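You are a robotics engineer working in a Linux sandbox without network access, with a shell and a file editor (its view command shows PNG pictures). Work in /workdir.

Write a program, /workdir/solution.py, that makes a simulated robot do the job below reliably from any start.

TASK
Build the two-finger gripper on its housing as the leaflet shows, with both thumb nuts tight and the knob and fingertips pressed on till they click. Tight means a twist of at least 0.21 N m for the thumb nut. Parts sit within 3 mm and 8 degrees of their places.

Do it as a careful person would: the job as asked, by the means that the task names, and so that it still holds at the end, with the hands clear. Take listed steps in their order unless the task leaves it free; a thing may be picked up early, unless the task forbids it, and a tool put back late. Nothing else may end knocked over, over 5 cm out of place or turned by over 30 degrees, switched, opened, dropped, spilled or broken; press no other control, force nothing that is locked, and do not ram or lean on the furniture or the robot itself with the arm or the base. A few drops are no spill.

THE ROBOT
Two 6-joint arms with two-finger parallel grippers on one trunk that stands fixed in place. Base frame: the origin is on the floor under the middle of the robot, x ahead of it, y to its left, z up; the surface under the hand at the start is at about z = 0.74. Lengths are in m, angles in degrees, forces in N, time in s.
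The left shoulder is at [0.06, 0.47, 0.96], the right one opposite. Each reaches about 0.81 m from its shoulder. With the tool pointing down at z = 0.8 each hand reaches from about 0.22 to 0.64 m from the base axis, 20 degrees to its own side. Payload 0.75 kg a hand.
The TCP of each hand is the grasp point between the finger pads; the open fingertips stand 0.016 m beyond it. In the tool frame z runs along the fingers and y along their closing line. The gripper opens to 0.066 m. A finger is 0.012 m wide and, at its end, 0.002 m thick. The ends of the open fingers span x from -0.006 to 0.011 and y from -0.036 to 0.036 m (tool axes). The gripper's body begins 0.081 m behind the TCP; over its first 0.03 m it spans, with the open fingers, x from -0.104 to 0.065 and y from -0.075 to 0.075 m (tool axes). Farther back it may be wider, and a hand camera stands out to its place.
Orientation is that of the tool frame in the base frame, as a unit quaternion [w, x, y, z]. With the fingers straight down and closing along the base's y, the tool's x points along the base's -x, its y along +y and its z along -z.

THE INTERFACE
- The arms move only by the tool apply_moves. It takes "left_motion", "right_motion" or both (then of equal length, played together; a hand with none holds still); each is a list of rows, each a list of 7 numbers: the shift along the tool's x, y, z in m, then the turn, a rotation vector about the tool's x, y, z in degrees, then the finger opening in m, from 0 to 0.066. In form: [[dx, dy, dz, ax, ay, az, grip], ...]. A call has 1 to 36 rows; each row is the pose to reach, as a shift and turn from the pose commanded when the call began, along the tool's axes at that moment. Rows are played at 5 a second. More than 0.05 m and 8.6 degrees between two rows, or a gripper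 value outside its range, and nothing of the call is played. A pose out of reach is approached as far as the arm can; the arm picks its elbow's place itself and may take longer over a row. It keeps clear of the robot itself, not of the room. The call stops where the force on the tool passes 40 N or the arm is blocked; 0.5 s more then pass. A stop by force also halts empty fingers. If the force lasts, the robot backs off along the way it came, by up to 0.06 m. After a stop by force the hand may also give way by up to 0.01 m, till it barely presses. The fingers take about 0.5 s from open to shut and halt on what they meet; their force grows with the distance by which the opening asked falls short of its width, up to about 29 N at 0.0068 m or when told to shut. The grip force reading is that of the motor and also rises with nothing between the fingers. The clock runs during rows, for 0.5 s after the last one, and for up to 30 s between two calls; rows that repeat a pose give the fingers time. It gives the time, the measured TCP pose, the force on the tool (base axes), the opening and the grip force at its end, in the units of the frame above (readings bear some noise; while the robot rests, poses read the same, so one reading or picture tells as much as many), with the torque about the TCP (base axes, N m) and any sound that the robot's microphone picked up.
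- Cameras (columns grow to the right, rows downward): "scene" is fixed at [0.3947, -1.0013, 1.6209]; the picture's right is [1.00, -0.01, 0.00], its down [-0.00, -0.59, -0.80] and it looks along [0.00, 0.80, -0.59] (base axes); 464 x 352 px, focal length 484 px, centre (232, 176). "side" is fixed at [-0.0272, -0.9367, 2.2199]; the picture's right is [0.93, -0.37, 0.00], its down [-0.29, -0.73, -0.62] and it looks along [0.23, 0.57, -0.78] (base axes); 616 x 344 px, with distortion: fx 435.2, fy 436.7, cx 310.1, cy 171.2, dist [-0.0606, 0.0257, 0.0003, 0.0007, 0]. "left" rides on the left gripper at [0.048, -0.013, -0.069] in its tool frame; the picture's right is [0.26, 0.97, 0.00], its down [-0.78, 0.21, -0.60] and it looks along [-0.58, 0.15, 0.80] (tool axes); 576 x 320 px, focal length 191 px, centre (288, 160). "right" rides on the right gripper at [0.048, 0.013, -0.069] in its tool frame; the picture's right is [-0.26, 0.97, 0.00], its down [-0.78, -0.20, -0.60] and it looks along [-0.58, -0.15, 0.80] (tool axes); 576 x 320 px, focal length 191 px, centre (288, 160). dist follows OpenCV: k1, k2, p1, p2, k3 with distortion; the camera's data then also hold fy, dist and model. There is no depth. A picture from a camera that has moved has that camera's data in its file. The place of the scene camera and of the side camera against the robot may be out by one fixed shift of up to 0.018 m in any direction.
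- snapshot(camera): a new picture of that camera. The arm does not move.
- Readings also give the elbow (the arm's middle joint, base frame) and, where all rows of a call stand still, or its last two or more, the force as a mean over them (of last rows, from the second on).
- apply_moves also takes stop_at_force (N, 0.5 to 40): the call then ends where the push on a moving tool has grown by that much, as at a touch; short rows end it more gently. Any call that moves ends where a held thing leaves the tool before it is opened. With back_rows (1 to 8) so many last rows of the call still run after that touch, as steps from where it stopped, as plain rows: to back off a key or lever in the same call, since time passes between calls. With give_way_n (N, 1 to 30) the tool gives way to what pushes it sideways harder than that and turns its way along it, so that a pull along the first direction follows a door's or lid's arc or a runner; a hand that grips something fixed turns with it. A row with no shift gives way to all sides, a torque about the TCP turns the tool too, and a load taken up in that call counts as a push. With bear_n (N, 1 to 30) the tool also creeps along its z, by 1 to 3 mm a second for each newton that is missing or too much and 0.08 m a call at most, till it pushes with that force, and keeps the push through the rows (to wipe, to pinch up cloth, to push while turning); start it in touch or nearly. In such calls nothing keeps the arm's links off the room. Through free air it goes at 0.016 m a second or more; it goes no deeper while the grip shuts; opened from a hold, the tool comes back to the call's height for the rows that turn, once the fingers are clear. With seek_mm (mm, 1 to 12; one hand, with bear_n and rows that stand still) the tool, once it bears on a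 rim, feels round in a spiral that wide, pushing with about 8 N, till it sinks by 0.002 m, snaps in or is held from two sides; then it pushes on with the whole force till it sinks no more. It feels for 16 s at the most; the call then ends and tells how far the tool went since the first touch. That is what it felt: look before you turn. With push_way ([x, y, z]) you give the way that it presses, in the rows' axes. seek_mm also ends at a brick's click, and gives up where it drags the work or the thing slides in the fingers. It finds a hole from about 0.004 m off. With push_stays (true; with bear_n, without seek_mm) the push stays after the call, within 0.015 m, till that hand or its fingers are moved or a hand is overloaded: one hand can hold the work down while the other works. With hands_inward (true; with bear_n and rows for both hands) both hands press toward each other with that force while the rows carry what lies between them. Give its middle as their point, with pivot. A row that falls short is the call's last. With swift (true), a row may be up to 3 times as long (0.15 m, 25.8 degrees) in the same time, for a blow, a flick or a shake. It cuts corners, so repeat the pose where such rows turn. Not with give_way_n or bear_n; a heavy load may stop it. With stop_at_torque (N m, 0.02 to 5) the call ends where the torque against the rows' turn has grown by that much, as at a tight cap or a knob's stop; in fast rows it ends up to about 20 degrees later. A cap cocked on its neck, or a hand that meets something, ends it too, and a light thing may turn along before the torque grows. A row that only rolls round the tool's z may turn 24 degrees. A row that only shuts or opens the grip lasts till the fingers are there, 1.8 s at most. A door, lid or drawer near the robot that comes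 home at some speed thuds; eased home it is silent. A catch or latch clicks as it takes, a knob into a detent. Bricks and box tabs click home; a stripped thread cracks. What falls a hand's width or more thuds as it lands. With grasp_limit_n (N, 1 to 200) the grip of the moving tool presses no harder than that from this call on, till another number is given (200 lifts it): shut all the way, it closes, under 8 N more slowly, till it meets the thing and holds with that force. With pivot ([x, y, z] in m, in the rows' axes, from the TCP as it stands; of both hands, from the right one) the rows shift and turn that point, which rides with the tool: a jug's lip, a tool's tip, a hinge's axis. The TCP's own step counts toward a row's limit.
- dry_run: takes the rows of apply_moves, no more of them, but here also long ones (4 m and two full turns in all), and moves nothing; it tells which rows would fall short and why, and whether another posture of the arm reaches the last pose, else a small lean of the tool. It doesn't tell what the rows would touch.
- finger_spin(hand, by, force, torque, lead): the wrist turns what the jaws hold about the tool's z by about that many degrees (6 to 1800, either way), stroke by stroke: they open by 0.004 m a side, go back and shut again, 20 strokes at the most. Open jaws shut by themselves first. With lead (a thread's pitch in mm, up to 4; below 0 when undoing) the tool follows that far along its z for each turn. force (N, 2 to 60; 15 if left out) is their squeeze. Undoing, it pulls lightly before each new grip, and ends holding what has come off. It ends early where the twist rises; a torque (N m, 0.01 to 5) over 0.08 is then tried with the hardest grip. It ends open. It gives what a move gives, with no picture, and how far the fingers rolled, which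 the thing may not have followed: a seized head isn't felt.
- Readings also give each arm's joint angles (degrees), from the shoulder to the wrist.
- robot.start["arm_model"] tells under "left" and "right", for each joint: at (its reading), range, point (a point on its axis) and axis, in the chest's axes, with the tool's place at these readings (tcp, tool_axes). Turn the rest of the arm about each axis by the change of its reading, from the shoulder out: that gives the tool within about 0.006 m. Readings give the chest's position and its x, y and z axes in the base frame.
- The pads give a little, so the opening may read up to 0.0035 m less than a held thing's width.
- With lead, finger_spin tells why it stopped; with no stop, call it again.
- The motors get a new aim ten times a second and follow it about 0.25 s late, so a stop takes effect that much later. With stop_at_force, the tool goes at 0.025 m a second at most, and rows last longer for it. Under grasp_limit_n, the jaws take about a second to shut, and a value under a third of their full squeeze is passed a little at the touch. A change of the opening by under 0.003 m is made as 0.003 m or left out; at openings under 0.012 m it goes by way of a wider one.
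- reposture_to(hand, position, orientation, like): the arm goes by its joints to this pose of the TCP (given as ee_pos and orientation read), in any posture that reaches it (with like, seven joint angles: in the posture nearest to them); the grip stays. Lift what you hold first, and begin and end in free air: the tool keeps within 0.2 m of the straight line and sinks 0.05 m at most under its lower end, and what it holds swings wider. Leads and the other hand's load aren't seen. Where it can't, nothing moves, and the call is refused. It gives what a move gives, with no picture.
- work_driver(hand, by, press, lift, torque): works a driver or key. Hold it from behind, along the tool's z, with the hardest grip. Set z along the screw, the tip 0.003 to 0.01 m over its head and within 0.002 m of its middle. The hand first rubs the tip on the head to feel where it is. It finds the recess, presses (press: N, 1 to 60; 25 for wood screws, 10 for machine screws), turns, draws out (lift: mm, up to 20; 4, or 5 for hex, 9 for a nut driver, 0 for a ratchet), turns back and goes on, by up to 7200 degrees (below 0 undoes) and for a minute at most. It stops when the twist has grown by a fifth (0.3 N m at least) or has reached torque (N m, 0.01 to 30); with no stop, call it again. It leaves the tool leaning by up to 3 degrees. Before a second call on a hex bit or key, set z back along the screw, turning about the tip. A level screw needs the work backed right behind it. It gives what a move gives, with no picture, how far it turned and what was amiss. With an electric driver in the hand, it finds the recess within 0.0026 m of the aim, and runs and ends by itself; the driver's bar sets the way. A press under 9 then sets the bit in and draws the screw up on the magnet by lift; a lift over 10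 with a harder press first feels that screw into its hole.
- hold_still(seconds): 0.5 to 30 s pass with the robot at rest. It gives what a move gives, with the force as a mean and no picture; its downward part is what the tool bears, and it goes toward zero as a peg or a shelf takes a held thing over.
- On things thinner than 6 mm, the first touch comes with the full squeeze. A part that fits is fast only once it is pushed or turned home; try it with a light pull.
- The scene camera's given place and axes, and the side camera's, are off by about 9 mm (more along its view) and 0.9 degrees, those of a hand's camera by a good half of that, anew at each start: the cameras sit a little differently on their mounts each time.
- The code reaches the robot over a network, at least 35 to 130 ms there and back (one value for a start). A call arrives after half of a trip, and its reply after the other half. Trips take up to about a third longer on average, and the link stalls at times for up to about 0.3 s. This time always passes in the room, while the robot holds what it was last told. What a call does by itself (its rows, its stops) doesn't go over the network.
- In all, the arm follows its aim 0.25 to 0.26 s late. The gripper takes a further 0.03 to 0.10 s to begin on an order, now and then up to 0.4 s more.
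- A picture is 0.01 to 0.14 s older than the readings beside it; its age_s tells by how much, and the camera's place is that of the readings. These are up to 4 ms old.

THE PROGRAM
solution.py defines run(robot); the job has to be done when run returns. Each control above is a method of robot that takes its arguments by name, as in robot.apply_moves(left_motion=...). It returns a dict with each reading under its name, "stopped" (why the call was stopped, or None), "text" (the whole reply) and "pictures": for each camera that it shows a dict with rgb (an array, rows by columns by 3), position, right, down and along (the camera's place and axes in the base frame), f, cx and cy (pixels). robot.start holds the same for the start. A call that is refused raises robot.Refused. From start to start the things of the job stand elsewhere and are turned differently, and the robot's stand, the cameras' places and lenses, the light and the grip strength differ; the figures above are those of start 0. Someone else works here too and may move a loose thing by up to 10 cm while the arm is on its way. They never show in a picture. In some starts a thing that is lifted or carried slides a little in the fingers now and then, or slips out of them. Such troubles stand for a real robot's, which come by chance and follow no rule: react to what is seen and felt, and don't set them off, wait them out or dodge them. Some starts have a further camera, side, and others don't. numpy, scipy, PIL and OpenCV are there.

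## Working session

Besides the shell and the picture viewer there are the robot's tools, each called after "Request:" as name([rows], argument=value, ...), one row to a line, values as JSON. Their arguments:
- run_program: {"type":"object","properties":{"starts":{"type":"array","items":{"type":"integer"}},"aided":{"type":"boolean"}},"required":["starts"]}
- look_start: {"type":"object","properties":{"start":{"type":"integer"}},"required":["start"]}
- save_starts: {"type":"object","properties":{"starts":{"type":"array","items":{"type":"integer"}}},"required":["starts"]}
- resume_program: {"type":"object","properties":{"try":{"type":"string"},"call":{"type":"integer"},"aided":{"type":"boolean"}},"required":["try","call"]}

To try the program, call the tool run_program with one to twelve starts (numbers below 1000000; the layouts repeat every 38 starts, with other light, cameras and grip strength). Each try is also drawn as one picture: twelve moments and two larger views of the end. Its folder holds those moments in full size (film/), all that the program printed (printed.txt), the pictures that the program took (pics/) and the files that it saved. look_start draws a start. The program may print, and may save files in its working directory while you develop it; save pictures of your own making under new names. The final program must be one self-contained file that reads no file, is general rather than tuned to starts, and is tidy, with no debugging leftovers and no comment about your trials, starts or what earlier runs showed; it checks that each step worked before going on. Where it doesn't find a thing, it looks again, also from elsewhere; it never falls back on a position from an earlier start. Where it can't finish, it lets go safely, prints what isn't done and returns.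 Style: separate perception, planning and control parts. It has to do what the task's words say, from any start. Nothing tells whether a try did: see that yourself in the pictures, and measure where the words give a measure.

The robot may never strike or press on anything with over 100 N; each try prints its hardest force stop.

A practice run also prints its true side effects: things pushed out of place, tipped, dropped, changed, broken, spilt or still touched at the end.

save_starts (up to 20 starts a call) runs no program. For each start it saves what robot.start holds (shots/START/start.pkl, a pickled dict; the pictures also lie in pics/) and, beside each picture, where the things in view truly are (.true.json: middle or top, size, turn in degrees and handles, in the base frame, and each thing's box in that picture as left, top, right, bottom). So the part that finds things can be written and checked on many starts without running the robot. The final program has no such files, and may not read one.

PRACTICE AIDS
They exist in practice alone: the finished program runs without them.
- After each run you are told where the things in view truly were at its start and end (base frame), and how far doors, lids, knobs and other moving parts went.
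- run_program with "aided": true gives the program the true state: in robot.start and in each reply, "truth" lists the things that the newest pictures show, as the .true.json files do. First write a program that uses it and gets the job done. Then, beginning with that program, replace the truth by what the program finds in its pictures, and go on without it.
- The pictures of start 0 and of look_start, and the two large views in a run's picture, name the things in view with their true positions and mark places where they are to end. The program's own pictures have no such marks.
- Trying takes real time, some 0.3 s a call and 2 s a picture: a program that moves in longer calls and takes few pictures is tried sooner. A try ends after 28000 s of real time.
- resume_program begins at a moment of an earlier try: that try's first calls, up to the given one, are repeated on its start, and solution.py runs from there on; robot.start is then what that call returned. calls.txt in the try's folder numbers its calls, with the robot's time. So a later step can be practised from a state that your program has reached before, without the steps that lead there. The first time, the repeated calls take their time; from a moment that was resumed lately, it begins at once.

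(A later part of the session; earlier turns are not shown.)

```bash
cd /workdir && cat src/i_cell.py src/c_parts.py src/c_hand.py
```

```text
# ======================================================================================
# Control: both arms among the things
# ======================================================================================

class Setback(Exception):
    """A step did not go as planned."""


class Cell:
    """The robot's arms and what is known of the things before it."""

    def __init__(self, robot):
        self.arms = {side: Arm(robot, side) for side in SHOULDERS}
        self.scene = scene = Scene(list(self.arms.values()))
        self.parked, self.doubted, self.surveyed = set(), set(), False
        self.housing = scene.add(HOUSING)
        for kind in INVENTORY:
            thing = scene.add(kind)
            if kind is HOLDER:
                self.holder = thing
                for peg in PEGS:
                    scene.put(scene.add(WASHER), thing, peg, ON_PEG)

    def held(self, arm):
        return next((t for t in self.scene.things if t.parent is arm and not t.lost), None)

    def obstacles(self, but=(), more=()):
        bodies = self.scene.fixtures + self.scene.standing(but) + list(more)
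        if not self.surveyed:
            bodies.append((UNSEEN, frame(TABLE * UP)))
        elif self.housing.lost:
            top = self.scene.with_load(self.housing).high[2] / MM
            bodies.append((Shape(block("slate", 380, 300, 0, top), spacing=200), self.housing.pose()))
        return Obstacles(bodies)

    def outline(self, arm):
        points, margins = hand_points(max(arm.grip, arm.opening))
        part = self.held(arm)
        if part:
            load = carry(part.local, part.shape.points[::7])
            points, margins = np.vstack([points, load]), np.r_[margins, np.zeros(len(load))]
        return points, margins

    def check_hold(self, arm):
        part = self.held(arm)
        if part and arm.opening < min(np.ptp(part.shape.corners, axis=0).min(), min(g.width for g in part.kind.grips) * MM) / 2 + 0.5 * MM:
            self.scene.put(part, None, part.pose(), spread(1, 1))
            part.lost = True
            raise Setback(f"the {part.kind.name} slipped out of the fingers")

    def rise(self, arm, height):
        """Lifts the hand straight up, or as near to that as it can reach."""
        goal = drawn_in(arm.side, raised(arm.pose(), height), 0, 0)
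        arm.glide(goal, free=False)
        if not arm.anchored:
            arm.anchor()
        if arm.error(goal, PAD)[2] > 6 * MM:
            note('  rise short', mmdeg(arm.error(goal, PAD))) #D
            arm.glide(goal, free=False)
        self.check_hold(arm)

    def travel(self, arm, goal, opening=None):
        if not arm.anchored:
            arm.anchor()
        if opening is not None:
            arm.grip = opening
        route = plan_route(arm.side, arm.pose(), goal, self.obstacles(), *self.outline(arm))
        if route is None:
            raise Setback("the hand has no free way")
        self.parked.discard(arm)
        arrived = arm.follow([q - arm.offsets for q in route], swift=True, rest=1)
        note('travel stopped', sound(arm.reply), arm.force, arm.opening) if not arrived else 0 #D
        self.check_hold(arm)
        if not arrived:
            raise Setback("the hand was stopped on its way")

    def park(self, arm):
        if arm not in self.parked:
            self.travel(arm, frame([0.30, SHOULDERS[arm.side][1], 1.03], leaning(0, 10)))
            self.parked.add(arm)

    def sides(self):
        """Both sides, first that of an arm that is not parked."""
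        return sorted(self.arms, key=lambda side: self.arms[side] in self.parked)

    def use(self, side):
        """The arm of that side, once the other is out of its way."""
        for arm in self.arms.values():
            if arm.side != side:
                self.park(arm)
        return self.arms[side]

    def see(self, arm, thing=None):
        """Takes a picture in, with an eye to the held part and to one more thing. Returns how well each thing fitted it."""
        self.check_hold(arm)
        scene, view, part = self.scene, arm.look(), self.held(arm)
        T0 = view.T.copy() #D
        scene.follow(arm, view.q)
        if part:
            scene.track(view, part)
        if thing:
            scene.catch(view, thing)
        fits = scene.observe(view)
        for seen, fit in fits.items():
            if isinstance(seen, Thing) and seen.parent is None and fit.seen > 15:
                (self.doubted.add if fit.quality < seen.least - 0.2 else self.doubted.discard)(seen)
        record(self, view, fits, T0) #D
        return fits

    def confirm(self, arm, thing):
        """Looks at a thing and makes sure that it, and what stands near it, is where it was."""
        fits = self.see(arm, thing if thing.parent is None else thing.parent)
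        fit = fits.get(thing, Fit())
        if fit.seen > 5 and fit.quality < thing.least:
            self.doubted.add(thing)
            raise Setback(f"the {thing.kind.name} is not where it was")
        if not self.held(arm) and any(np.linalg.norm(t.middle() - thing.middle()) < 0.12 for t in self.doubted):
            raise Setback(f"something beside the {thing.kind.name} is not where it was")
        return fits

    def sweep(self, height, swing):
        """Pictures of the whole table."""
        views = []
        for side in self.sides():
            arm = self.use(side)
            for pose in sweep_poses(side, height, swing) if not self.held(arm) else ():
                if self.obstacles().clearance(pose, *hand_points(FULL_OPENING)) > 12 * MM:
                    self.travel(arm, pose, FULL_OPENING)
                    views.append(arm.look())
                    record(self, views[-1]) #D
        return views

    def views_of(self, point, distance, count, sides=SHOULDERS):
        """Pictures of a point from several sides, by a hand that holds nothing."""
        outlines = {side: hand_points(FULL_OPENING) for side in sides if not self.held(self.arms[side])}
        side, poses = viewpoints(point, distance, count, self.obstacles(), outlines)
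        views = []
        for pose in poses:
            self.travel(self.use(side), pose, FULL_OPENING)
            views.append(self.arms[side].look())
            record(self, views[-1]) #D
        return views

    def survey(self):
        """Finds the housing, by it each arm's errors, and then everything else."""
        survey = Survey(self.scene)
        for height, swing in SWEEP_VARIANTS:
            survey.add(self.sweep(height, swing))
            if self.housing.lost and survey.locate(self.housing):
                for side in self.sides():
                    survey.calibrate(self.housing, self.views_of(self.housing.middle(), 0.14, 3, [side]))
                survey.lay_out(self.housing)
                self.surveyed = True
            if self.surveyed and self.identify(survey, WHOLE_TABLE):
                break
        if not self.surveyed:
            raise Setback("the housing was not found")

    def identify(self, survey, region):
        """Enters the lost things that a survey shows in a region, after a closer look where it leaves doubt."""
        lost = [thing for thing in self.scene.things if thing.lost]
        for thing in lost:
            if thing.kind is WASHER and not self.holder.lost:
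                survey.find_on_pegs(thing, self.holder)
            found = survey.candidates(thing, region) if thing.lost else []
            note('  find', thing.kind.name, *['%.0f e%.2f c%.2f %s' % (f.score, f.edges, f.colour, f.middle[:2] * 1e3) for f in found[:2]]) if not found or not found[0].certain or region is not WHOLE_TABLE else 0 #D
            if found and found[0].certain:
                survey.enter(thing, found[0])
        for thing in lost:
            tried = []
            while thing.lost and len(tried) < 3:
                fresh = [s.middle[:2] for s in survey.candidates(thing, region)
                         if s.score > 0 and all(np.linalg.norm(s.middle[:2] - place) > 0.025 for place in tried)]
                if not fresh:
                    break
                tried.append(fresh[0])
                survey.add(self.views_of(np.r_[fresh[0], TABLE + 0.01], 0.11 + thing.shape.radius / 2, 3))
                for sighting in survey.candidates(thing, around(fresh[0], 0.04))[:1]:
                    note('  again', thing.kind.name, '%.0f e%.2f c%.2f %s' % (sighting.score, sighting.edges, sighting.colour, sighting.middle[:2] * 1e3), sighting.likely) #D
                    if sighting.score > 6:
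                        survey.enter(thing, sighting)
        return not any(thing.lost for thing in lost)

    def find_lost(self, kinds):
        """Looks for what is in doubt, and for lost things of these kinds: round the last place, then on the whole table."""
        self.doubted |= {self.holder for thing in self.doubted if thing.parent is self.holder}
        was = {thing: thing.middle() for thing in self.doubted}
        for thing in self.doubted:
            thing.lost, thing.searches = True, 0
        self.doubted, survey = set(), Survey(self.scene)
        wanted = [t for t in self.scene.things if t.lost and (t in was or t.kind in kinds) and t.searches < len(SWEEP_VARIANTS)]
        for thing in wanted:
            if thing.lost and thing.was_seen() and not thing.searches:
                place = thing.middle()[:2]
                survey.add(self.views_of(np.r_[place, TABLE], 0.21 if thing is self.housing else 0.155, 4))
                self.identify(survey, around(place, 0.15))
        wanted = [thing for thing in wanted if thing.lost]
        if wanted:
            height, swing = SWEEP_VARIANTS[wanted[0].searches]
            survey.add(self.sweep(height + 0.02, swing))
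            self.identify(survey, WHOLE_TABLE)
            for thing in wanted:
                thing.searches = (thing.searches + 1) * thing.lost
        for thing, middle in was.items():
            note('REFOUND', thing.kind.name, thing.lost, (thing.middle() - middle) * 1e3) #D
            if not thing.lost and np.linalg.norm(thing.middle() - middle) < 4 * MM:
                thing.least = max(thing.least - 0.12, 0.15)


# ======================================================================================
# The kit (each part's own axes are those of the housing once it is fitted; mm)
# ======================================================================================

class Grip:
    """Two opposite faces to hold a part by: their distance, the height of their top and how deep the fingertips go.

    A grip with one finger in a hole of the part serves only to move it about the table.
    """

    def __init__(self, width, top, depths, across="y", x=0.0, y=0.0, cost=0.0, in_hole=False):
        self.width, self.top, self.depths, self.x, self.y = width, top, depths, x, y
        self.headings, self.cost, self.in_hole = (0, 180) if across == "y" else (90, -90), cost, in_hole


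class Kind:
    """A sort of thing. It looks and fits the same after a turn by period degrees; 0 stands for round."""

    def __init__(self, name, period, solids, grips=(), marked=None):
        self.name, self.period, self.grips = name, period, grips
        self.shape = Shape(*solids, marked=marked)


def tooth(colour, root, tip, height, pose):
    """A tooth along x; root and tip are each a distance and a width."""
    outline = [(root[0], -root[1] / 2), (tip[0], -tip[1] / 2), (tip[0], tip[1] / 2), (root[0], root[1] / 2)]
    return Solid(colour, *[carry(pose, [(x, y, z) for x, y in outline]) for z in (0, height)])


HOUSING = Kind("housing", 360, [
    block("steel", 190, 99.7, 0, 12.6, corner=4.6),
    block("slate", 150, 56, 24.1, 53.5, corner=4.2, holes=[
        bore(33, 28, 53.5), bore(16.6, 33, 53.5, 29.5), slot(13, 41.3, 33, 53.5, -31),
        bore(10.5, 40, 53.5, 50, -18), bore(10.5, 40, 53.5, -50, 18)]),
    *[cylinder("steel", 7.8, 53.5, 104, x, top=1, sides=16) for x in (63, -63)]])
HOLDER = Kind("washer holder", 360, [
    block("slate", 181.5, 40, 0, 13.4, corner=4, holes=[bore(9.6, 0, 13.4, x) for x in (-22.5, -67.5)]),
    *[cylinder("slate", d, z0, z1, x, sides=16) for x in (22.5, 67.5) for d, z0, z1 in ((17.4, 13.4, 24), (8, 24, 28.5))]])
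BOARD = Kind("driver board", 180, [block("green", 11, 39.8, 0, 32.6)],
             [Grip(11, 33, (9,), "x"), Grip(40, 33, (7,), "y", cost=3)])
CAPACITOR = Kind("capacitor", 0, [cylinder("navy", 15.4, 0, 31.5, top=0.7, foot=0.5, sides=24), cylinder("steel", 12, 31, 31.7, sides=24)],
                 [Grip(16, 32, (9,))], marked=lambda x, y, z: np.hypot(x, y) > 7)
MOTOR = Kind("motor", 0, [cylinder("black", 31.8, 0, 7.3), cylinder("steel", 31.8, 7.3, 38.5),
                          cylinder("steel", 5.7, 38.5, 63, top=0.8, sides=16)], [Grip(32, 38.5, (9,))])
PIN = Kind("dowel pin", 0, [cylinder("steel", 10, 0, 26, top=1.2, sides=24)], [Grip(10, 26, (9,))])
GUIDE = Kind("rack guide", 180, [
    block("white", 150, 56, 0, 28.9, corner=4, holes=[slot(78.7, 46.8, 16.8, 28.9), bore(8.4, 0, 28.9, 63), bore(8.4, 0, 28.9, -63)]),
    *[block("white", 21.5, 3.1, 16.8, 23.9, -28.6 * way, 10 * way) for way in (1, -1)]], [Grip(56, 29, (14,))])
PINION = Kind("pinion", 360 / 14, [
    cylinder("brass", 23.4, 0, 11.6), cylinder("brass", 11.9, 11.6, 40, top=1.2, sides=24),
    *[tooth("brass", (11.4, 2.0), (15.8, 0.7), 11, about_z(90 + k * 360 / 14)) for k in range(14)]], [Grip(12, 40, (15, 11))])
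RACK = Kind("rack", 360, [
    block("steel", 70, 6.9, 0, 11.9, 0, 19.65), block("steel", 14.1, 9.2, 0, 11.9, 28, 11.6),
    block("steel", 14.1, 14.1, 0, 40, 28, 0, top=1.5),
    *[tooth("steel", (0, 4.2), (4, 1.6), 11.9, about_z(-90, (2 * np.pi * (k - 4.5), 16.25, 0))) for k in range(8)]],
    [Grip(14, 40, (17, 12), "x", 28), Grip(14, 40, (17, 12), "y", 28)])
COVER = Kind("cover", 180, [block("blue", 150, 56, 0, 8.2, corner=4, holes=[
    bore(17.6, 0, 8.2), *[bore(9, 0, 8.2, x) for x in (63, -63)], *[slot(24.3, 15.7, 0, 8.2, x) for x in (28, -28)]])],
    [Grip(56, 9, (7,)), *[Grip(20, 9, (7,), "y", x, y, 2, True) for x in (28, -28) for y in (18, -18)]])
BUSH = Kind("guide bush", 0, [cylinder("black", 16.6, 0, 7.8), cylinder("black", 21.8, 7.8, 16.6, holes=[bore(12.6, 7.8, 16.6)])],
            [Grip(22, 17, (7,))])
KNOB = Kind("knob", 0, [cylinder("red", 21.8, 0, 12)], [Grip(22, 13, (9,))])
WASHER = Kind("washer", 0, [cylinder("steel", 22.8, 0, 3.9, holes=[bore(9.4, 0, 3.9)])], [Grip(23, 4, (4.5, 3.0))])
NUT = Kind("thumb nut", 0, [cylinder("black", 18.6, 0, 12.1), cylinder("black", 26.9, 12.1, 23.8, holes=[bore(10, 12.1, 23.8)])],
           [Grip(27, 24, (10,))])
FINGER = Kind("finger", 360, [
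    block("steel", 22, 22.6, 0, 21.5), Solid("steel", rect(21.3, 20.1, 21.5), rect(14.1, 20, 52, -10.1)),
    block("steel", 8.2, 14, 52, 65, -10.1, top=1.2)],
    [Grip(20, 52, (14,), "y", -7), Grip(8, 65, (11,), "x", -10, cost=2)])
FINGERTIP = Kind("fingertip", 180, [block("orange", 14, 21, 0, 21, corner=2.4)],
                 [Grip(14, 21.5, (13,), "x"), Grip(21, 21.5, (13,), "y")])

PEGS = [about_z(0, (x * MM, 0, 24 * MM)) for x in (22.5, 67.5)]
LEAFLET_WIDTH = 424
LEAFLET = Shape(Solid("white", rect(210, LEAFLET_WIDTH + 10, 0, 101), rect(20, LEAFLET_WIDTH + 10, 272, 156)), spacing=50)
PLATFORM = Shape(block("black", 100, 1100, 31, 95, 126), spacing=50)
# What may stand on the table, for as long as nothing has been seen.
UNSEEN = Shape(block("white", 600, 1300, 0, 108, 480), Solid("white", rect(200, 900, 0, 680), rect(50, 900, 270, 755)), spacing=200)


class Seat:
    """A part's place on the housing, and the height above it at which the part first engages.

    how: "slide" goes in and may be felt into its hole, "set" goes on without that, "drop" is let go just above its place,
    "click" is pressed on and "screw" is screwed on. on is the seat of a sliding part that carries this one.
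    """

    def __init__(self, kind, x, y, z, entry, how="slide", yaw=0.0, on=None):
        self.kind, self.local, self.how, self.on = kind, about_z(yaw, np.array([x, y, z]) * MM), how, on
        self.slides = kind is RACK or on is not None
        self.entry, self.release = entry * MM, {"drop": 4, "screw": 6.4}.get(how, 0) * MM


RACK_SEATS = [Seat(RACK, 0, 0, 71.3, 13, "set", yaw) for yaw in (0, 180)]
FINGER_SEATS = [Seat(FINGER, 28 * way, 0, 93.8, 17.5, "set", 90 - 90 * way, on) for way, on in zip((1, -1), RACK_SEATS)]
SEATS = [
    Seat(BOARD, -31, 0, 33.8, 20), Seat(CAPACITOR, 29.5, 0, 34, 20), Seat(MOTOR, 0, 0, 27.6, 26),
    Seat(PIN, 50, -18, 41, 13), Seat(PIN, -50, 18, 41, 13),
    Seat(GUIDE, 0, 0, 54.3, 50), Seat(PINION, 0, 0, 71.3, 20), *RACK_SEATS,
    Seat(COVER, 0, 0, 84, 27), Seat(BUSH, 0, 0, 85, 26), Seat(KNOB, 0, 0, 103.3, 8, "click"),
    *[Seat(WASHER, x, 0, 92.3, 12, "drop") for x in (63, -63)], *[Seat(NUT, x, 0, 96.1, 8, "screw") for x in (63, -63)],
    *FINGER_SEATS, *[Seat(FINGERTIP, 17.9 * way, 0, 144.5, 14, "click", on=on) for way, on in zip((1, -1), FINGER_SEATS)]]
# The loose things, those first that are easiest to tell from the others.
INVENTORY = [COVER, HOLDER, GUIDE, FINGERTIP, FINGERTIP, KNOB, NUT, NUT, BOARD, CAPACITOR, PINION, BUSH,
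             RACK, RACK, MOTOR, FINGER, FINGER, PIN, PIN]
THREAD_PITCH = 1.25 * MM


# ======================================================================================
# The robot's hand (tool axes, mm)
# ======================================================================================

JAW_TIP = 16.0
PAD = np.array([3.7, 0.0, 11.0]) * MM
# Sections through a finger: z, then from and to in x, then from and to in y beyond the opening.
JAW_WEDGE = ((-30, -17.6, 18.0, 4.6, 22.0), (JAW_TIP, -1.1, 8.6, 0.0, 2.0))
JAW_ROOT = ((-80, -23, 16, 6, 29), (-53, -23, 23.8, 6, 31), (-46.5, -23, 25.5, 6, 31), (-40, -22, 23.5, 6, 31), (-33, -19, 15, 5.5, 29))
# Boxes round the rest of the hand: from and to in x, y and z.
HAND_BOXES = ((-24, 24, -76, 76, -112, -79), (-105, -50, -24, 24, -135, -79), (24, 66, -28, 28, -110, -62),
              (-26, 26, -60, 60, -80, -56), (-36, 36, -40, 40, -235, -112))


def jaw_shape(way):
    """A finger as pictures show it; only the long straight edges of its tapering end are searched for."""
    def loft(sections):
        return Solid("black", *[rect(x1 - x0, y1 - y0, z, (x0 + x1) / 2, way * (y0 + y1) / 2) for z, x0, x1, y0, y1 in sections])

    def marked(x, y, z):
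        inner = way * y < (JAW_TIP - z) * 0.1 + 0.3
        return (z > -16) & np.where(x > 8, ~inner, inner)

    return Shape(loft(JAW_WEDGE), loft(JAW_ROOT), marked=marked)


JAW, OTHER_JAW = jaw_shape(1), jaw_shape(-1)


def box_points(x0, x1, y0, y1, z0, z1, spacing):
    axes = [np.linspace(a, b, int(np.ceil((b - a) / spacing)) + 1) for a, b in ((x0, x1), (y0, y1), (z0, z1))]
    grid = np.stack(np.meshgrid(*axes), -1).reshape(-1, 3)
    return grid[((grid == grid.min(0)) | (grid == grid.max(0))).any(1)]


def jaw_points():
    points, table = [], np.array(JAW_ROOT + JAW_WEDGE, float)
    for z in np.r_[np.arange(JAW_TIP, -20, -4), np.arange(-22, -59, -6)]:
        x0, x1, y0, y1 = (np.interp(z, table[:, 0], table[:, k]) for k in range(1, 5))
        points.append(box_points(x0, x1, y0, y1, z, z, 4 if z > -20 else 7))
    return np.vstack(points) * MM


JAW_POINTS = jaw_points()
BODY_POINTS = np.vstack([box_points(*box, 14) for box in HAND_BOXES]) * MM
```

```bash
cd /workdir && sed -n 1,330p src/j_job.py
```

```text
# ======================================================================================
# Control: taking parts and putting them down
# ======================================================================================

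def grasp(cell, part, plan):
    """Grips a part as planned. Returns the arm."""
    scene, hold, arm = cell.scene, plan.hold, cell.use(plan.side)
    part.local = part.local @ inverse(part.pose()) @ plan.start

    def goal(height):
        return raised(part.pose() @ hold.local, height)

    cell.travel(arm, goal(HOVER), hold.opening(8 * MM))
    cell.confirm(arm, part)
    arm.glide(goal(HOVER - 10 * MM))
    if not arm.glide(goal(4 * MM), grip=hold.opening(6 * MM), rest=1) or np.abs(arm.error(goal(4 * MM), PAD)[:3]).max() > 6 * MM:
        cell.doubted.add(part)
        raise Setback(f"the hand did not get down to the {part.kind.name}")
    cell.confirm(arm, part)
    arm.step(goal(0))
    arm.settle(goal(0), spread([0.8, 0.8, 1.0], 1.0))
    arm.set_grip(0)
    if arm.opening > hold.span + 1.5 * MM:
        arm.set_grip(0)
    note('  closed %.1f' % (arm.opening * 1e3), arm.reply[arm.side + '_grip_force'], mmdeg(arm.error(goal(0), PAD))) #D
    if not hold.width - 4.5 * MM < arm.opening < hold.span + 2 * MM:
        arm.set_grip(hold.opening(8 * MM))
        cell.doubted.add(part)
        raise Setback(f"the fingers did not close on the {part.kind.name}")
    scene.hand_over(part, arm)
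    part.local = frame([0, -carry(part.local @ hold.local, PAD)[1], 0]) @ part.local
    scene.loosen(part, spread([0.4, 0.4, 0.3], [0.7, 1.0, 1.0 if part.kind.period else 0.01]))
    if not hold.exact:
        twist = twist_between(part.local, inverse(hold.squared), PAD)
        part.local = twisted(part.local, 0.6 * twist * [0, 0, 0, 1, 1, 1], PAD)
        scene.loosen(part, 0.4 * np.abs(twist) * [0, 0, 0, 1, 1, 1] + spread(0.5, 0.5), frame(PAD))
    return arm


def take(cell, part, plan):
    """Grips a part and lifts it. Returns the arm."""
    arm = grasp(cell, part, plan)
    cell.rise(arm, HOVER + max(part.rim - part.pose()[2, 3], 0))
    before = part.local.copy() #D
    cell.see(arm)
    note('  in hand', mmdeg(twist_between(before, part.local, PAD))) #D
    return arm


def lower(arm, goal, point, push, lowest):
    """Goes down toward a tool pose until something bears the push, a click is heard or point is at lowest above it.

    Returns how high the point then is.
    """
    wanted = height = -arm.error(goal, point)[2]
    idle, clicks, softness = np.clip(arm.force[2] + 1, -2, 2), arm.clicks, arm.softness(point)[0]
    out = [] #D
    while height > lowest and arm.clicks == clicks:
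        lead = height - wanted
        if lead > 3 * MM + push * softness or lead > 3 * MM and arm.force[2] > idle + push:
            break
        wanted = min(wanted, height) - (2.5 if lead < 8 * MM else 3.5) * MM
        borne = np.clip(2 * (lead - 2 * MM), 0, height - wanted)
        going = arm.bear(raised(goal, wanted + borne), point, borne / softness)
        height = -arm.error(goal, point)[2]
        e = arm.error(goal, point); out.append('%.1f/%.0f(%.1f,%.1f)%.0f' % (height * 1e3, (height - wanted) * 1e3, -e[0] * 1e3, -e[1] * 1e3, arm.force[2]) + ('r%.0f' % (arm.force[:2] @ unit(arm.pose()[:2, 3] - SHOULDERS[arm.side][:2])) if height - wanted > 4 * MM else '') + sound(arm.reply)) #D
        if not going:
            break
    note('  lower', ' '.join(out if len(out) < 12 else out[:4] + ['..'] + out[-7:])) #D
    if height - wanted > 3 * MM:
        arm.step(raised(goal, height - 1 * MM), free=False)
    return height


def set_down(cell, arm, part, pose):
    """Stands the held part on the table at a pose."""
    def goal(height):
        return raised(pose, height + TABLE - carry(pose, part.shape.corners)[:, 2].min()) @ inverse(part.local)

    cell.travel(arm, goal(HOVER))
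    cell.see(arm)
    arm.glide(goal(4 * MM))
    lower(arm, goal(0), part.local[:3, 3], 3, -8 * MM)
    cell.check_hold(arm)
    stood = part.pose()
    arm.set_grip(arm.opening + 12 * MM)
    cell.scene.put(part, None, about_z(yaw_of(stood), [*stood[:2, 3], TABLE]),
                   spread([1.5, 1.5, 0.05], [0.02, 0.02, 2 if part.kind.period else 0.01]))
    cell.rise(arm, HOVER)
    cell.confirm(arm, part)


# ======================================================================================
# Control: screwing a thumb nut down
# ======================================================================================

class NutRunner:
    """Runs a nut that stands on its stud down in strokes, and tightens it."""

    TIGHT, AIM = 0.24, 0.29

    def __init__(self, cell, seat, nut):
        self.cell, self.seat, self.nut = cell, seat, nut
        self.strokes = plan_strokes(self.axis(), cell.obstacles([nut]))
        if self.strokes is None:
            raise Setback("no hand can turn the thumb nut")
        self.arm = cell.use(self.strokes.side)
        note('STROKES', self.arm.side, self.strokes.lean, self.strokes.headings[[0, -1]]) #D

    def axis(self):
        return self.cell.housing.pose() @ frame(self.nut.local[:3, 3])

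    def gap(self):
        return self.nut.local[2, 3] - self.seat.local[2, 3]

    def tool(self, heading, firm=False):
        return self.strokes.tool(self.axis(), heading, firm)

    def look(self):
        self.cell.scene.loosen(self.nut, spread([0.02, 0.02, 0.6], 0.01))
        self.cell.scene.loosen(self.cell.housing, spread([0.7, 0.7, 0], [0, 0, 0.5]))
        self.cell.confirm(self.arm, self.cell.housing)

    def come_down(self, heading, firm=False):
        self.cell.travel(self.arm, raised(self.tool(heading, firm), 25 * MM), self.strokes.hold.opening(Strokes.GAP))
        self.look()
        self.arm.glide(self.tool(heading, firm), rest=1)
        self.look()

    def grip(self, heading, firm=False):
        self.arm.settle(self.tool(heading, firm), spread([0.8, 0.8, 1.5], 1), tries=4)
        self.arm.set_grip(0)
        if abs(self.arm.opening - self.strokes.hold.width + 1.5 * MM) > 3.5 * MM:
            self.let_go()
            raise Setback("the fingers did not close on the thumb nut")

    def let_go(self):
        return self.arm.set_grip(self.strokes.hold.opening(Strokes.GAP))

    def sweep(self, headings, sink=0.0, **options):
        """Carries the hand round the nut. False where it was stopped."""
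        arm = self.arm
        if self.strokes.lean:
            return arm.follow([arm.joints_for(raised(self.tool(h), -sink)) for h in headings[1:]], free=False, **options)
        if sink:
            arm.step(raised(self.tool(headings[0]), -sink), free=False)
        return arm.roll(headings[0] - headings[-1], 22 if options.pop("swift", False) else 8, **options)

    def run_down(self):
        """Strokes until the twist rises. Returns the angle that the hand turned."""
        headings, turned = self.strokes.headings, 0.0
        self.come_down(headings[0])
        while True:
            self.grip(headings[0])
            free = self.sweep(headings, 2 * MM * (self.gap() > self.seat.release - 1 * MM), stop_at_torque=0.1)
            angle = (headings[0] - self.strokes.heading(self.axis(), self.arm.pose()) + 20) % 360 - 20
            note('  stroke %.0f gap %.1f' % (angle, self.gap() * 1e3), mmdeg(self.arm.error(self.tool(headings[0] - angle), PAD))[:3], self.arm.force, self.arm.moment, 'g %.1f' % (self.arm.opening * 1e3), sound(self.arm.reply)) #D
            turned += angle
            self.nut.local = raised(self.nut.local, -min(THREAD_PITCH * angle / 360, max(self.gap(), 0)))
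            if not self.let_go() or not free or turned > 2600:
                self.cell.rise(self.arm, 25 * MM)
                self.look()
                return turned
            self.sweep(headings[::-1], swift=True)
            self.look()

    def tighten(self):
        """Turns on in short steps. Returns the twist reached, against what the empty hand reads on the same way."""
        arm, headings = self.arm, self.strokes.headings
        headings = headings[max(len(headings) // 2 - 3, 0)] - np.arange(0, min(46, np.ptp(headings) + 1), 5)
        self.come_down(headings[0], True)

        def turn_to(heading):
            return arm.follow([arm.joints_for(self.tool(heading, True))], free=False)

        idle = []
        for heading in headings[1:]:
            turn_to(heading)
            idle.append(arm.moment[2])
        for heading in headings[-2::-3]:
            turn_to(heading)
        arm.step(self.tool(headings[0], True))
        self.grip(headings[0], True)
        twist = 0.0
        out = [] #D
        for heading in headings[1:]:
            going = turn_to(heading)
            astray = np.linalg.norm(arm.error(self.tool(self.strokes.heading(self.axis(), arm.pose()), True), PAD)[:2])
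            twist = max(twist, arm.moment[2] - np.mean(idle))
            out.append('%.0f:M%.2f e%.1f F%.0f%s' % (wrap(headings[0] - self.strokes.heading(self.axis(), arm.pose())), arm.moment[2], astray * 1e3, np.hypot(*arm.force[:2]), sound(arm.reply))) #D
            if twist > self.AIM or astray > 3.5 * MM or not going:
                break
        note('  tighten %.2f idle' % twist, np.array(idle), ' | '.join(out)) #D
        self.let_go()
        self.cell.rise(arm, 25 * MM)
        self.look()
        return twist

    def run(self):
        turned = 0.0
        for _ in range(8):
            turned += self.run_down()
            note('  run down %.0f gap %.1f' % (turned, self.gap() * 1e3)) #D
            if self.gap() < 1.8 * MM and any(self.tighten() > enough for enough in (self.AIM - 0.02, self.TIGHT)):
                return
            if turned > 2600:
                break
        raise Setback("the thumb nut did not get tight")


# ======================================================================================
# The job
# ======================================================================================

NUDGES = np.array([(0, 0, 0), (0, 0, 0), (0.8, 0, 0), (-0.8, 0, 0), (0, 0.8, 0), (0, -0.8, 0)]) * MM
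HOME = 3.5 * MM
ELBOW_ROOM = Shape(block("white", 180, 180, 0, 10), spacing=200)


class Job:
    """Builds the gripper, seat by seat in the leaflet's order."""

    def __init__(self, cell):
        self.cell, self.scene, self.housing = cell, cell.scene, cell.housing
        self.placed, self.done = {}, []
        self.plan, self.failed = None, []

    def build(self):
        if not self.cell.surveyed:
            self.cell.survey()
        for seat in SEATS[len(self.done):]:
            checkpoint(self) #D
            self.persist(self.complete, seat)
            self.done.append(seat)
        checkpoint(self) #D
        for seat in self.done:
            if seat.kind is FINGERTIP:
                self.persist(self.true_up, seat)

    def persist(self, step, seat):
        """Takes a step for a seat, and takes it up again after each setback."""
        self.failed = []
        for tries_left in range(8, -1, -1):
            try:
                return step(seat)
            except Setback as setback:
                note('SETBACK', setback) #D
                self.draw_back()
                if not tries_left:
                    raise setback

    def draw_back(self):
        for arm in self.cell.arms.values():
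            if arm not in self.cell.parked:
                try:
                    self.cell.rise(arm, np.clip(0.92 - arm.pose()[2, 3], 0.015, 0.05))
                except Setback:
                    pass

    def complete(self, seat):
        cell = self.cell
        cell.doubted -= set(self.placed.values())
        for part in self.scene.things:
            if part.kind is seat.kind and (part.lost or part in cell.doubted) and seat not in self.placed:
                self.look_in_seat(seat, part)
        cell.find_lost((seat.kind, HOUSING, HOLDER))
        if self.housing.lost:
            raise Setback("the housing was not found")
        if seat not in self.placed:
            self.fit(seat, *self.fetch(seat))
        if seat.how == "screw":
            NutRunner(cell, seat, self.placed[seat]).run()
        elif seat.how == "click" and not self.placed[seat].clicked:
            self.press(seat, self.placed[seat])

    def look_in_seat(self, seat, part):
        """Sees whether a part that went missing over its seat has fallen into it."""
        place = self.place_of(seat)
        offset = (inverse(self.housing.pose()) @ part.pose() - place)[:3, 3]
        if np.hypot(*offset[:2]) < 0.02 and offset[2] > -0.01 and not part.searches and not self.housing.lost:
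            self.cell.doubted.discard(part)
            self.lodge(seat, part, place)
            try:
                self.inspect(seat, part)
            except Setback:
                pass

    def place_of(self, seat):
        """Where on the housing a part belongs, given where the sliding part under it has come to lie."""
        if not seat.on:
            return seat.local
        shift = (self.placed[seat.on].local @ inverse(seat.on.local) @ seat.local)[:2, 3] - seat.local[:2, 3]
        return frame(np.r_[shift, 0]) @ seat.local

    def goals(self, seat):
        return alike(seat.kind, self.housing.pose() @ raised(self.place_of(seat), seat.release))

    def spots(self, part):
        return free_spots(part.kind, self.cell.obstacles([part]), self.scene.table)

    def fetch(self, seat):
        """Gets a part for a seat into a hand. Returns the arm, the part and its goal."""
        cell, rise = self.cell, seat.entry + 16 * MM
        for arm in cell.arms.values():
            part = cell.held(arm)
            if part:
                hold = self.plan.hold = copy.copy(self.plan.hold)
                hold.local = inverse(part.local)
                cost, goal = best_stance(arm.side, hold, self.goals(seat), cell.obstacles(), 2.5 * MM, rise)
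                if part.kind is seat.kind and hold.exact and self.plan not in self.failed and cost < 10:
                    return cell.use(arm.side), part, goal
                self.put_away(arm, part)
        for _ in range(8):
            parts = [t for t in self.scene.things if t.kind is seat.kind and not t.gone() and t not in self.placed.values()]
            if not parts:
                raise Setback(f"the {seat.kind.name} was not found")
            early = self.shut_in(seat)
            part, self.plan, direct = (*early, False) if early else self.choose(seat, parts, rise)
            note('INSTALL' if direct else 'MOVE', part.kind.name, self.plan.side, 'lean', self.plan.hold.lean, 'cant', self.plan.hold.cant, self.plan.hold.skew, 'w', self.plan.hold.width, 'cost %.1f' % self.plan.cost, 't %.0f' % cell.arms[self.plan.side].reply['time']) #D
            arm = take(cell, part, self.plan)
            if direct:
                return arm, part, self.plan.goal
            set_down(cell, arm, part, self.plan.goal)
        raise Setback(f"the {seat.kind.name} could not be taken to its place")

    def put_away(self, arm, part):
        """Stands the held part on the table; one that has swung far in the fingers, as nearly upright as the hand can."""
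        hold, spots = copy.copy(self.plan.hold), self.spots(part)
```

```bash
cd /workdir && sed -n 330,640p src/j_job.py
```

```text
        hold, spots = copy.copy(self.plan.hold), self.spots(part)
        swing = twist_between(part.local, inverse(hold.squared), PAD) * [0, 0, 0, 1, 1, 1]
        for share in (0, 0.3, 0.6, 1):
            hold.local = inverse(twisted(part.local, share * swing, PAD))
            pose = plan_set_down(arm.side, hold, spots, self.cell.obstacles())
            if pose is not None:
                return set_down(self.cell, self.cell.use(arm.side), part, pose @ hold.local @ part.local)
        raise Setback(f"there is no room to put the {part.kind.name} down")

    def loose(self):
        return [t for t in self.scene.things if t.parent is None and t.kind.grips and not t.lost and tilt_of(t.pose()) < 30]

    def choose(self, seat, parts, rise):
        """The next transfer: of a part to its seat, else to a spot that suits better, else of a thing that is in the way."""
        cell, kind, goals = self.cell, seat.kind, self.goals(seat)
        options, fallen = [], [part for part in parts if tilt_of(part.pose()) > 30]
        for part in fallen:
            plan = plan_righting(kind, part.pose(), self.spots(part), cell.obstacles([part]))
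            if plan:
                return part, plan, False
        parts = [part for part in parts if part not in fallen]
        for part in parts:
            plan = plan_transfer(kind, alike(kind, part.pose()), goals, rise, cell.obstacles([part]), self.failed)
            options += [(plan.cost, part, plan, True)] if plan else []
        for part in parts if not options or min(o[0] for o in options) > 11 else ():
            legs = plan_staging(kind, part.pose(), self.spots(part), goals, rise, cell.obstacles([part]))
            if legs:
                options.append((max(leg.cost + leg.hold.cost for leg in legs) + 4, part, legs[0], False))
        if options:
            return min(options, key=lambda o: o[0])[1:]
        for part in parts:
            fixed = cell.obstacles(self.loose() + [part])
            legs = plan_staging(kind, part.pose(), free_spots(kind, fixed, self.scene.table), goals, rise, fixed)
            for other in self.loose() if legs else ():
                if other is not part and hinders((other.shape, other.pose()), kind, legs):
                    kept = cell.obstacles(more=[(ELBOW_ROOM, legs[0].start), (ELBOW_ROOM, legs[0].goal)])
                    plan = plan_removal(other.kind, other.pose(), free_spots(other.kind, kept, self.scene.table), cell.obstacles([other]))
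                    if plan:
                        return other, plan, False
        raise Setback(f"the {kind.name} can't be reached")

    def shut_in(self, seat):
        """A part that will be hard to get at once a seat is filled, and a transfer that takes it away. None if there is none."""
        cell, filled = self.cell, (seat.kind.shape, self.housing.pose() @ seat.local)
        wanted = [later.kind for later in SEATS[SEATS.index(seat) + 1:]]
        for part in self.loose():
            if part.kind in wanted and np.linalg.norm(part.middle() - self.housing.middle()) < 0.26:
                then = min([t.cost for t in ways_to_take(part.kind, part.pose(), cell.obstacles([part], [filled]))] + [np.inf])
                plan = then > 8 and plan_removal(part.kind, part.pose(), self.spots(part), cell.obstacles([part]))
                if plan and plan.cost < then - 3:
                    return part, plan
        return None

    def fit(self, seat, arm, part, goal):
        """Puts the held part into its seat and lets go."""
        cell, housing = self.cell, self.housing
        way_round = frame(R=(inverse(housing.pose()) @ goal)[:3, :3])
        if seat.on:
            self.scene.loosen(self.placed[seat.on], spread([1.2, 0.2, 0.1], 0.2))

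        def place():
            return frame(self.place_of(seat)[:3, 3]) @ way_round

        def tool(height):
            return housing.pose() @ raised(place(), height) @ inverse(part.local)

        def gap():
            return twist_between(housing.pose() @ place(), part.pose(), part.pose()[:3, 3])

        clear = max(seat.entry + 16 * MM, self.scene.with_load(housing).high[2] + 10 * MM - seat.local[2, 3])
        for attempt, nudge in enumerate(NUDGES):
            if part.shape.radius > 0.05:
                self.look_past(arm, tool(clear))
            if part.shape.radius > 0.05 or not attempt:
                cell.travel(arm, drawn_in(arm.side, tool(clear), 0, 0))
                cell.confirm(arm, housing)
                arm.glide(tool(seat.entry + 11 * MM))
            arm.step(tool(seat.entry + 7 * MM), rest=1)
            seen = cell.confirm(arm, housing).get(part, Fit())
            if 0 < seen.quality < FAIR - 0.1 or not self.has_room(arm, tool(seat.release)):
                self.failed.append(self.plan)
                raise Setback(f"the {part.kind.name} has shifted too far in the fingers")
            for height in (4 * MM, 2 * MM):
                arm.step(frame(nudge) @ tool(seat.entry + height))
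            arm.settle(frame(nudge) @ tool(seat.entry + 2 * MM), spread([0.5, 0.5, 1.3], 0.7), part.local[:3, 3])
            note('  entry', mmdeg(arm.error(frame(nudge) @ tool(seat.entry + 2 * MM), part.local[:3, 3]))) #D
            above = arm.pose()[2, 3]
            if self.insert(seat, arm, part, frame(nudge) @ tool(0)):
                break
            seen = cell.see(arm).get(part, Fit())
            note('  DOWN', mmdeg(gap())) #D
            if self.is_home(seat, gap()) and not 0 < seen.quality < FAIR - 0.1:
                break
            cell.rise(arm, above + 8 * MM - arm.pose()[2, 3])
        else:
            self.failed.append(self.plan)
            raise Setback(f"the {part.kind.name} did not go in")
        if seat.how == "screw":
            self.start_thread(arm, part)
        if seat.slides and (part.clicked or seat.how != "click"):
            self.centre(seat, arm, part)
        height = 0 if part.clicked or seat.how not in ("click", "screw") else gap()[2]
        self.let_go(arm)
        self.lodge(seat, part, raised(place(), height))
        cell.rise(arm, HOVER)
        self.inspect(seat, part, arm)

    def look_past(self, arm, tool):
        """Looks at the housing from beside a tool pose at which the held part hides it."""
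        across = np.r_[tool[:2, 1], 0] * np.sign(arm.mount[1, 3])
        for shift in (-65 * MM, 100 * MM):
            pose = frame(shift * across) @ tool
            if reachable(arm.side, pose, 2 * MM) and self.cell.obstacles().clearance(pose, *self.cell.outline(arm)) > 8 * MM:
                self.cell.travel(arm, pose)
                self.cell.confirm(arm, self.housing)
                return

    def insert(self, seat, arm, part, goal):
        """Brings the held part down into its seat. True where its depth or its click leaves no doubt that it is in."""
        point, clicks = part.local[:3, 3], arm.clicks
        engaged = {"slide": HOME, "click": seat.entry / 2}.get(seat.how)
        height = lower(arm, goal, point, 5, seat.release if seat.how == "drop" else -6 * MM)
        self.cell.check_hold(arm)
        if engaged and height > engaged and arm.clicks == clicks:
            arm.seek(8, 3)
            height, part.shaken = -arm.error(goal, point)[2], True
            note('  SEEK', -mmdeg(arm.error(goal, point)), sound(arm.reply)[:150]) #D
            if seat.how == "slide" and engaged < height < seat.entry - 5 * MM:
                height = lower(arm, goal, point, 5, -6 * MM)
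            elif seat.how == "click" and arm.clicks == clicks:
                self.cell.see(arm)
        if seat.how == "click" and height < engaged and arm.clicks == clicks and tilt_of(part.pose()) < 10:
            lower(arm, goal, point, 24, -2 * MM)
            part.shaken = True
        self.cell.check_hold(arm)
        part.clicked = seat.how == "click" and arm.clicks > clicks
        home = part.clicked or seat.how == "slide" and height < engaged
        part.shaken = part.shaken and not home
        return home

    def overhang(self, seat, part):
        """How far a part lies from its place along the racks."""
        return (inverse(self.housing.pose()) @ part.pose() - seat.local)[0, 3]

    def centre(self, seat, arm, part):
        """Slides a held part that is a rack, or rides on one, to its place."""
        self.cell.see(arm)
        goal = frame(-self.overhang(seat, part) * self.housing.pose()[:3, 0]) @ arm.pose()
        before = self.overhang(seat, part) #D
        arm.settle(goal, spread([0.6, 0.6, 1.5], 1.5), part.local[:3, 3], 3)
        note('  centre %.1f -> %.1f' % (before * 1e3, self.overhang(seat, part) * 1e3)) #D
        while seat.on:
            seat, carrier = seat.on, self.placed[seat.on]
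            carrier.local = frame([-self.overhang(seat, carrier), 0, 0]) @ carrier.local

    def true_up(self, seat):
        """Measures where a fingertip has come to stand, and slides its rack back if that is off its place."""
        self.complete(seat)
        cell, part = self.cell, self.placed[seat]
        for _ in range(3):
            self.inspect(seat, part)
            note('  OVERHANG %.1f' % (self.overhang(seat, part) * 1e3)) #D
            plans = abs(self.overhang(seat, part)) > 1.6 * MM and best_holds(
                holds_of(part.kind, True), alike(part.kind, part.pose()), cell.obstacles([part]), 6 * MM, HOVER)
            if not plans:
                return
            self.plan = plans[0]
            arm = grasp(cell, part, self.plan)
            self.centre(seat, arm, part)
            self.let_go(arm)
            self.lodge(seat, part, seat.local)
            cell.rise(arm, HOVER)

    def let_go(self, arm):
        """Opens the fingers as wide as there is room for, and keeps them clear of the part."""
        pose, obstacles = arm.pose(), self.cell.obstacles()
        openings = [self.plan.hold.opening(gap * MM) for gap in (7, 4.5, 2.5)]
        rooms = [obstacles.clearance([raised(pose, h) for h in (0, 0.012, 0.03)], *hand_points(o), 1.5 * MM) for o in openings]
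        arm.set_grip(next(o for o, room in zip(openings, rooms) if room > rooms[-1] - 0.3 * MM))
        note('  let go', mmdeg(arm.error(pose, PAD))) if np.abs(arm.error(pose, PAD)[:2]).max() > 1.2 * MM else 0 #D
        arm.settle(raised(pose, 2 * MM), spread([1.3, 1.3, 6], 3), tries=2)

    def lodge(self, seat, part, place):
        doubt = spread([1.2 if seat.slides else 0.3, 0.6 if seat.on else 0.3, 2], [0.5, 0.5, 1 if part.kind.period else 0.01])
        self.scene.put(part, self.housing, place, doubt)
        self.placed[seat] = part

    def has_room(self, arm, tool):
        return reachable(arm.side, tool, -2 * MM) and self.cell.obstacles().clearance(tool, *hand_points(arm.opening + 2 * MM)) > -2 * MM

    @staticmethod
    def is_home(seat, gap):
        """Whether a held part that is this far from its place may be let go."""
        highest = {"click": seat.entry / 2 + 1 * MM, "drop": seat.entry - 4 * MM, "screw": seat.entry}.get(seat.how, HOME)
        lowest = seat.release - 2.5 * MM if seat.how == "screw" else -np.inf
        return (lowest < gap[2] < highest and np.linalg.norm(gap[3:5]) < np.radians(8)
                and np.linalg.norm(gap[:2]) < (1.8 if seat.how in ("screw", "click") else 3.2) * MM)

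    def start_thread(self, arm, nut):
        """Gives the held nut its first turn, as far as the hand has room."""
        obstacles, outline = self.cell.obstacles(), hand_points(self.plan.hold.opening(Strokes.GAP))
        path = []
        for angle in range(0, 121, 8):
            tool = raised(nut.pose(), -2 * MM) @ about_z(-angle) @ inverse(nut.local)
            if not reachable(arm.side, np.array([tool, raised(tool, HOVER)])).all() or obstacles.clearance(tool, *outline) < 1.5 * MM:
                break
            path.append(arm.joints_for(tool))
        if path:
            arm.follow(path, free=False)
        note('  first stroke', 8 * len(path), arm.force, arm.moment, sound(arm.reply)) #D

    def inspect(self, seat, part, arm=None):
        """Makes sure by sight that a part sits in its place: from where the hand that let it go is, and if need be from elsewhere."""
        scene, place = self.scene, part.local

        def judge(view):
            before, results = scene.state(), []
            for lift in np.arange(0, seat.entry + 3 * MM, 5 * MM):
                self.lodge(seat, part, raised(place, lift))
                fits = scene.observe(view)
                fit = fits.get(part, Fit())
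                results.append((fit.quality - 0.08 * (lift > 0) if fit.seen > 5 else -1, scene.state()))
                record(self.cell, view, fits) if not lift else 0 #D
                scene.restore(before)
                if results[0][0] > SURE:
                    break
            quality, state = max(results, key=lambda r: r[0])
            if quality > FAIR:
                scene.restore(state)
            note('  SEATED', part.kind.name, mmdeg(twist_between(seat.local, part.local, seat.local[:3, 3]))[:3], *['%.2f' % r[0] for r in results]) #D
            return quality

        def stands_high():
            return part.local[2, 3] - seat.local[2, 3] > 3.3 * MM and seat.how not in ("click", "screw")

        quality = judge(arm.look()) if arm else 0
        if quality < FAIR + 0.05 or stands_high():
            quality = max([quality] + [judge(view) for view in self.cell.views_of(part.middle(), 0.09, 2)])
        if 0 <= quality < FAIR - 0.04:
            del self.placed[seat]
            scene.put(part, None, part.pose(), spread(1, 1))
            part.lost = True
            raise Setback(f"the {part.kind.name} is not in its place")
        if stands_high():
            del self.placed[seat]
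            part.rim = self.housing.pose()[2, 3] + seat.local[2, 3] + seat.entry - 20 * MM
            raise Setback(f"the {part.kind.name} is not all the way in")

    def press(self, seat, part):
        """Presses on a part with the shut fingers until it clicks; after failures off its middle, as it may be cocked."""
        cell, aside = self.cell, 4 * NUDGES[len(self.failed) % len(NUDGES)]

        def top():
            return carry(self.housing.pose(), np.r_[part.local[:2, 3], seat.local[2, 3] + part.shape.high[2]] + aside)

        plan = plan_press(top(), cell.obstacles([part]))
        if plan is None:
            raise Setback(f"no hand can press the {part.kind.name} on")
        side, pose, point = plan
        arm = cell.use(side)

        def tool(height):
            return frame(top() + height * UP - pose[:3, :3] @ point, pose[:3, :3])

        cell.travel(arm, tool(seat.entry + 22 * MM), 0.03)
        self.scene.loosen(part, spread([0.3, 0.3, 1], 0.3))
        cell.confirm(arm, self.housing)
        arm.set_grip(0)
        arm.glide(tool(seat.entry + 3 * MM))
        arm.settle(tool(seat.entry + 3 * MM), spread([1, 1, 1.5], 1.5), point)
        clicks = arm.clicks
        height = lower(arm, tool(0), point, 27, -4 * MM)
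        cell.rise(arm, HOVER)
        arm.set_grip(0.04)
        part.local = raised(part.local, seat.local[2, 3] - part.local[2, 3])
        self.inspect(seat, part, arm)
        part.clicked = arm.clicks > clicks or max(height, part.local[2, 3] - seat.local[2, 3]) < 1 * MM
        if not part.clicked:
            self.failed.append(self.plan)
            raise Setback(f"the {part.kind.name} did not click")

    def withdraw(self):
        """Stands down whatever a hand still holds, and takes both hands out of the way."""
        for arm in self.cell.arms.values():
            try:
                if self.cell.held(arm):
                    self.put_away(arm, self.cell.held(arm))
                self.cell.park(arm)
            except Exception as trouble:
                print(f"The {arm.side} hand is not out of the way: {trouble}.")


def run(robot):
    job = Job(Cell(robot))
    try:
        job.build()
    except Exception as trouble:
        left = ", ".join(seat.kind.name for seat in SEATS[len(job.done):])
        print(f"Not finished: {trouble}. Still to be fitted: {left or 'nothing'}.")
    job.withdraw()
```

```bash
cd /workdir && cat dev/topple.py; for s in 3 7 11; do echo == $s; grep -n -i -E 'washer' runs/033_start$s/log.txt | cut -c1-200 | head -14; done; grep -h "enter washer" runs/03[0-3]*/log.txt | cut -c1-120 | head -30
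```

```text
ALLK=[BOARD,PIN,KNOB,RACK,CAPACITOR,FINGERTIP,FINGER,MOTOR,BUSH,PINION,NUT,WASHER]
def run(robot):
    robot=Counting(robot); job=Job(Cell(robot)); cell=job.cell; s=int(os.getcwd().split('start')[-1]); t0=time.time()
    START[0]=dict(robot.start,pictures={k:dict(p,rgb=None) for k,p in robot.start['pictures'].items()}); pickle.dump(START[0],open('start.pkl','wb'))
    cell.survey(); rng=np.random.default_rng(s)
    for n in range(NK):
        kind=KS[(s+n*len(KS)//NK)%len(KS)]; seat=[x for x in SEATS if x.kind is kind][0]; part=[t for t in job.scene.things if t.kind is kind][0]
        note('TEST',kind.name)
        try:
            cell.find_lost((kind,))
            job.plan=plan=plan_removal(kind,part.pose(),job.spots(part),cell.obstacles([part])); arm=take(cell,part,plan)
            spot=plan.goal@inverse(part.local); cell.travel(arm,raised(spot,HOVER))
            opts=[raised(spot,0)@frame(PAD,axis_turn(ax,a))@frame(-PAD) for ax,a in ((1,45),(1,-45),(0,40),(0,-40))]
            opts=[raised(T,TABLE+8*MM-carry(T,cell.outline(arm)[0])[:,2].min()) for T in opts]
            opts=[T for T in opts if reachable(arm.side,T,.005) and reachable(arm.side,raised(T,.03)) and cell.obstacles().clearance(T,*cell.outline(arm))>3*MM]
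            if kind is WASHER: opts=[raised(spot,.02)]
            if not opts: note('RESULT',kind.name,'no tipping pose'); job.put_away(arm,part); continue
            T=opts[rng.integers(len(opts))]; cell.travel(arm,raised(T,.03)); arm.glide(T); P=part.pose()
            arm.set_grip(FULL_OPENING); job.scene.put(part,None,P,spread(1,1)); part.lost=True; cell.rise(arm,.05); checkpoint(job)
            def step(seat):
                cell.find_lost((kind,HOUSING,HOLDER))
                for arm in cell.arms.values():
                    if cell.held(arm): job.put_away(arm,cell.held(arm))
                if part.lost: raise Setback('not found')
                note('  FOUND tilt %.0f'%tilt_of(part.pose()),part.middle()*1e3)
                p,job.plan,direct=job.choose(seat,[part],seat.entry+16*MM)
                note('  PLAN',p.kind.name,job.plan.side,job.plan.hold.lean,direct)
                if tilt_of(part.pose())>30 or kind is WASHER:
                    arm=take(cell,p,job.plan)
                    job.put_away(arm,p) if direct else set_down(cell,arm,p,job.plan.goal)
                    if p is not part: raise Setback('moved other')
            job.persist(step,seat); note('RESULT',kind.name,'ok',part.middle()*1e3,'tilt %.0f'%tilt_of(part.pose()))
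        except Exception as e:
            import traceback; note(traceback.format_exc()[-600:]) if not isinstance(e,Setback) else 0; note('RESULT',kind.name,'FAILED',e); job.withdraw()
    job.withdraw(); note('END real %.0f s'%(time.time()-t0))
== 3
39:TEST washer
43:  see #48 [-0.02 -0.29  0.49] housing 0.75 washer 0.74
46:  enter washer 0.51 0.00/0 0.52/31 0.50/24
47:  find washer
49:  PLAN washer right 8 True
51:SETBACK the washer is not where it was
52:  find washer holder 187 e0.59 c0.83 [311.81  23.84]
53:  enter washer 0.47 0.42/51 0.47/55 0.55/39 0.49/40
54:  find washer 10 e0.31 c0.31 [338.4   47.38] 10 e0.31 c0.31 [338.4   47.38]
55:  again washer 15 e0.38 c0.33 [336.96  69.3 ] True
56:  enter washer 0.60 0.61/28 0.66/25 0.54/24
57:REFOUND washer holder False [-0.83  1.07 -0.02]
58:REFOUND washer False [ 21.78  68.21 -14.53]
60:SETBACK the washer can't be reached
== 7
22:TEST washer
26:  see #49 [-0.09  0.05  0.16] housing 0.76 washer 0.68
29:  enter washer 0.43 0.43/65 0.39/42 0.49/36
30:  find washer 59 e0.74 c0.91 [ 300.96 -120.18] 14 e0.19 c0.82 [ 302.16 -122.9 ]
31:  enter washer 0.80 0.78/57 0.78/58 0.85/58
33:  PLAN washer right 0 True
37:  see #56 [0.23 0.15 0.05] housing 0.81 washer 0.72
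39:  see #57 [ 0.07  0.17 -0.12] housing 0.75 washer 0.70
42:RESULT washer ok [ 299.8  -120.41  741.95] tilt 0
== 11
1:TEST washer
5:  see #34 [ 0.25  0.22 -0.18] washer 0.74
8:  enter washer 0.55 0.53/10 0.60/17
9:  find washer
11:  PLAN washer right 15 True
13:SETBACK the washer is not where it was
14:  find washer holder 218 e0.60 c0.94 [259.81 -22.75]
15:  enter washer 0.47 0.44/46 0.45/45 0.51/41 0.51/42
16:  find washer 12 e0.44 c0.34 [282.    17.22] 12 e0.36 c0.22 [286.8  -21.98]
17:  again washer 16 e0.38 c0.27 [286.8  -21.02] True
18:  enter washer 0.53 0.51/33 0.54/26 0.56/39
19:REFOUND washer holder False [-0.2   1.08  0.  ]
20:REFOUND washer False [ 22.07  23.   -14.51]
22:SETBACK the washer can't be reached
  enter washer holder 0.50 0.49/192 0.53/225 0.44/156 0.51/243 0.54/173 0.46/121
  enter washer 0.32 0.35/40 0.29/45 0.44/16
  enter washer 0.32 0.30/40 0.25/42 0.15/29 0.47/38 0.69/8 0.39/33
  enter washer 0.54 0.54/28 0.60/47 0.34/24 0.54/27 0.53/19 0.56/21
  enter washer 0.55 0.53/10 0.60/17
  enter washer 0.47 0.44/46 0.45/45 0.51/41 0.51/42
  enter washer 0.53 0.51/33 0.54/26 0.56/39
  enter washer 0.51 0.00/0 0.52/31 0.50/24
  enter washer 0.47 0.42/51 0.47/55 0.55/39 0.49/40
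  enter washer 0.60 0.61/28 0.66/25 0.54/24
  enter washer 0.43 0.43/65 0.39/42 0.49/36
  enter washer 0.80 0.78/57 0.78/58 0.85/58
```

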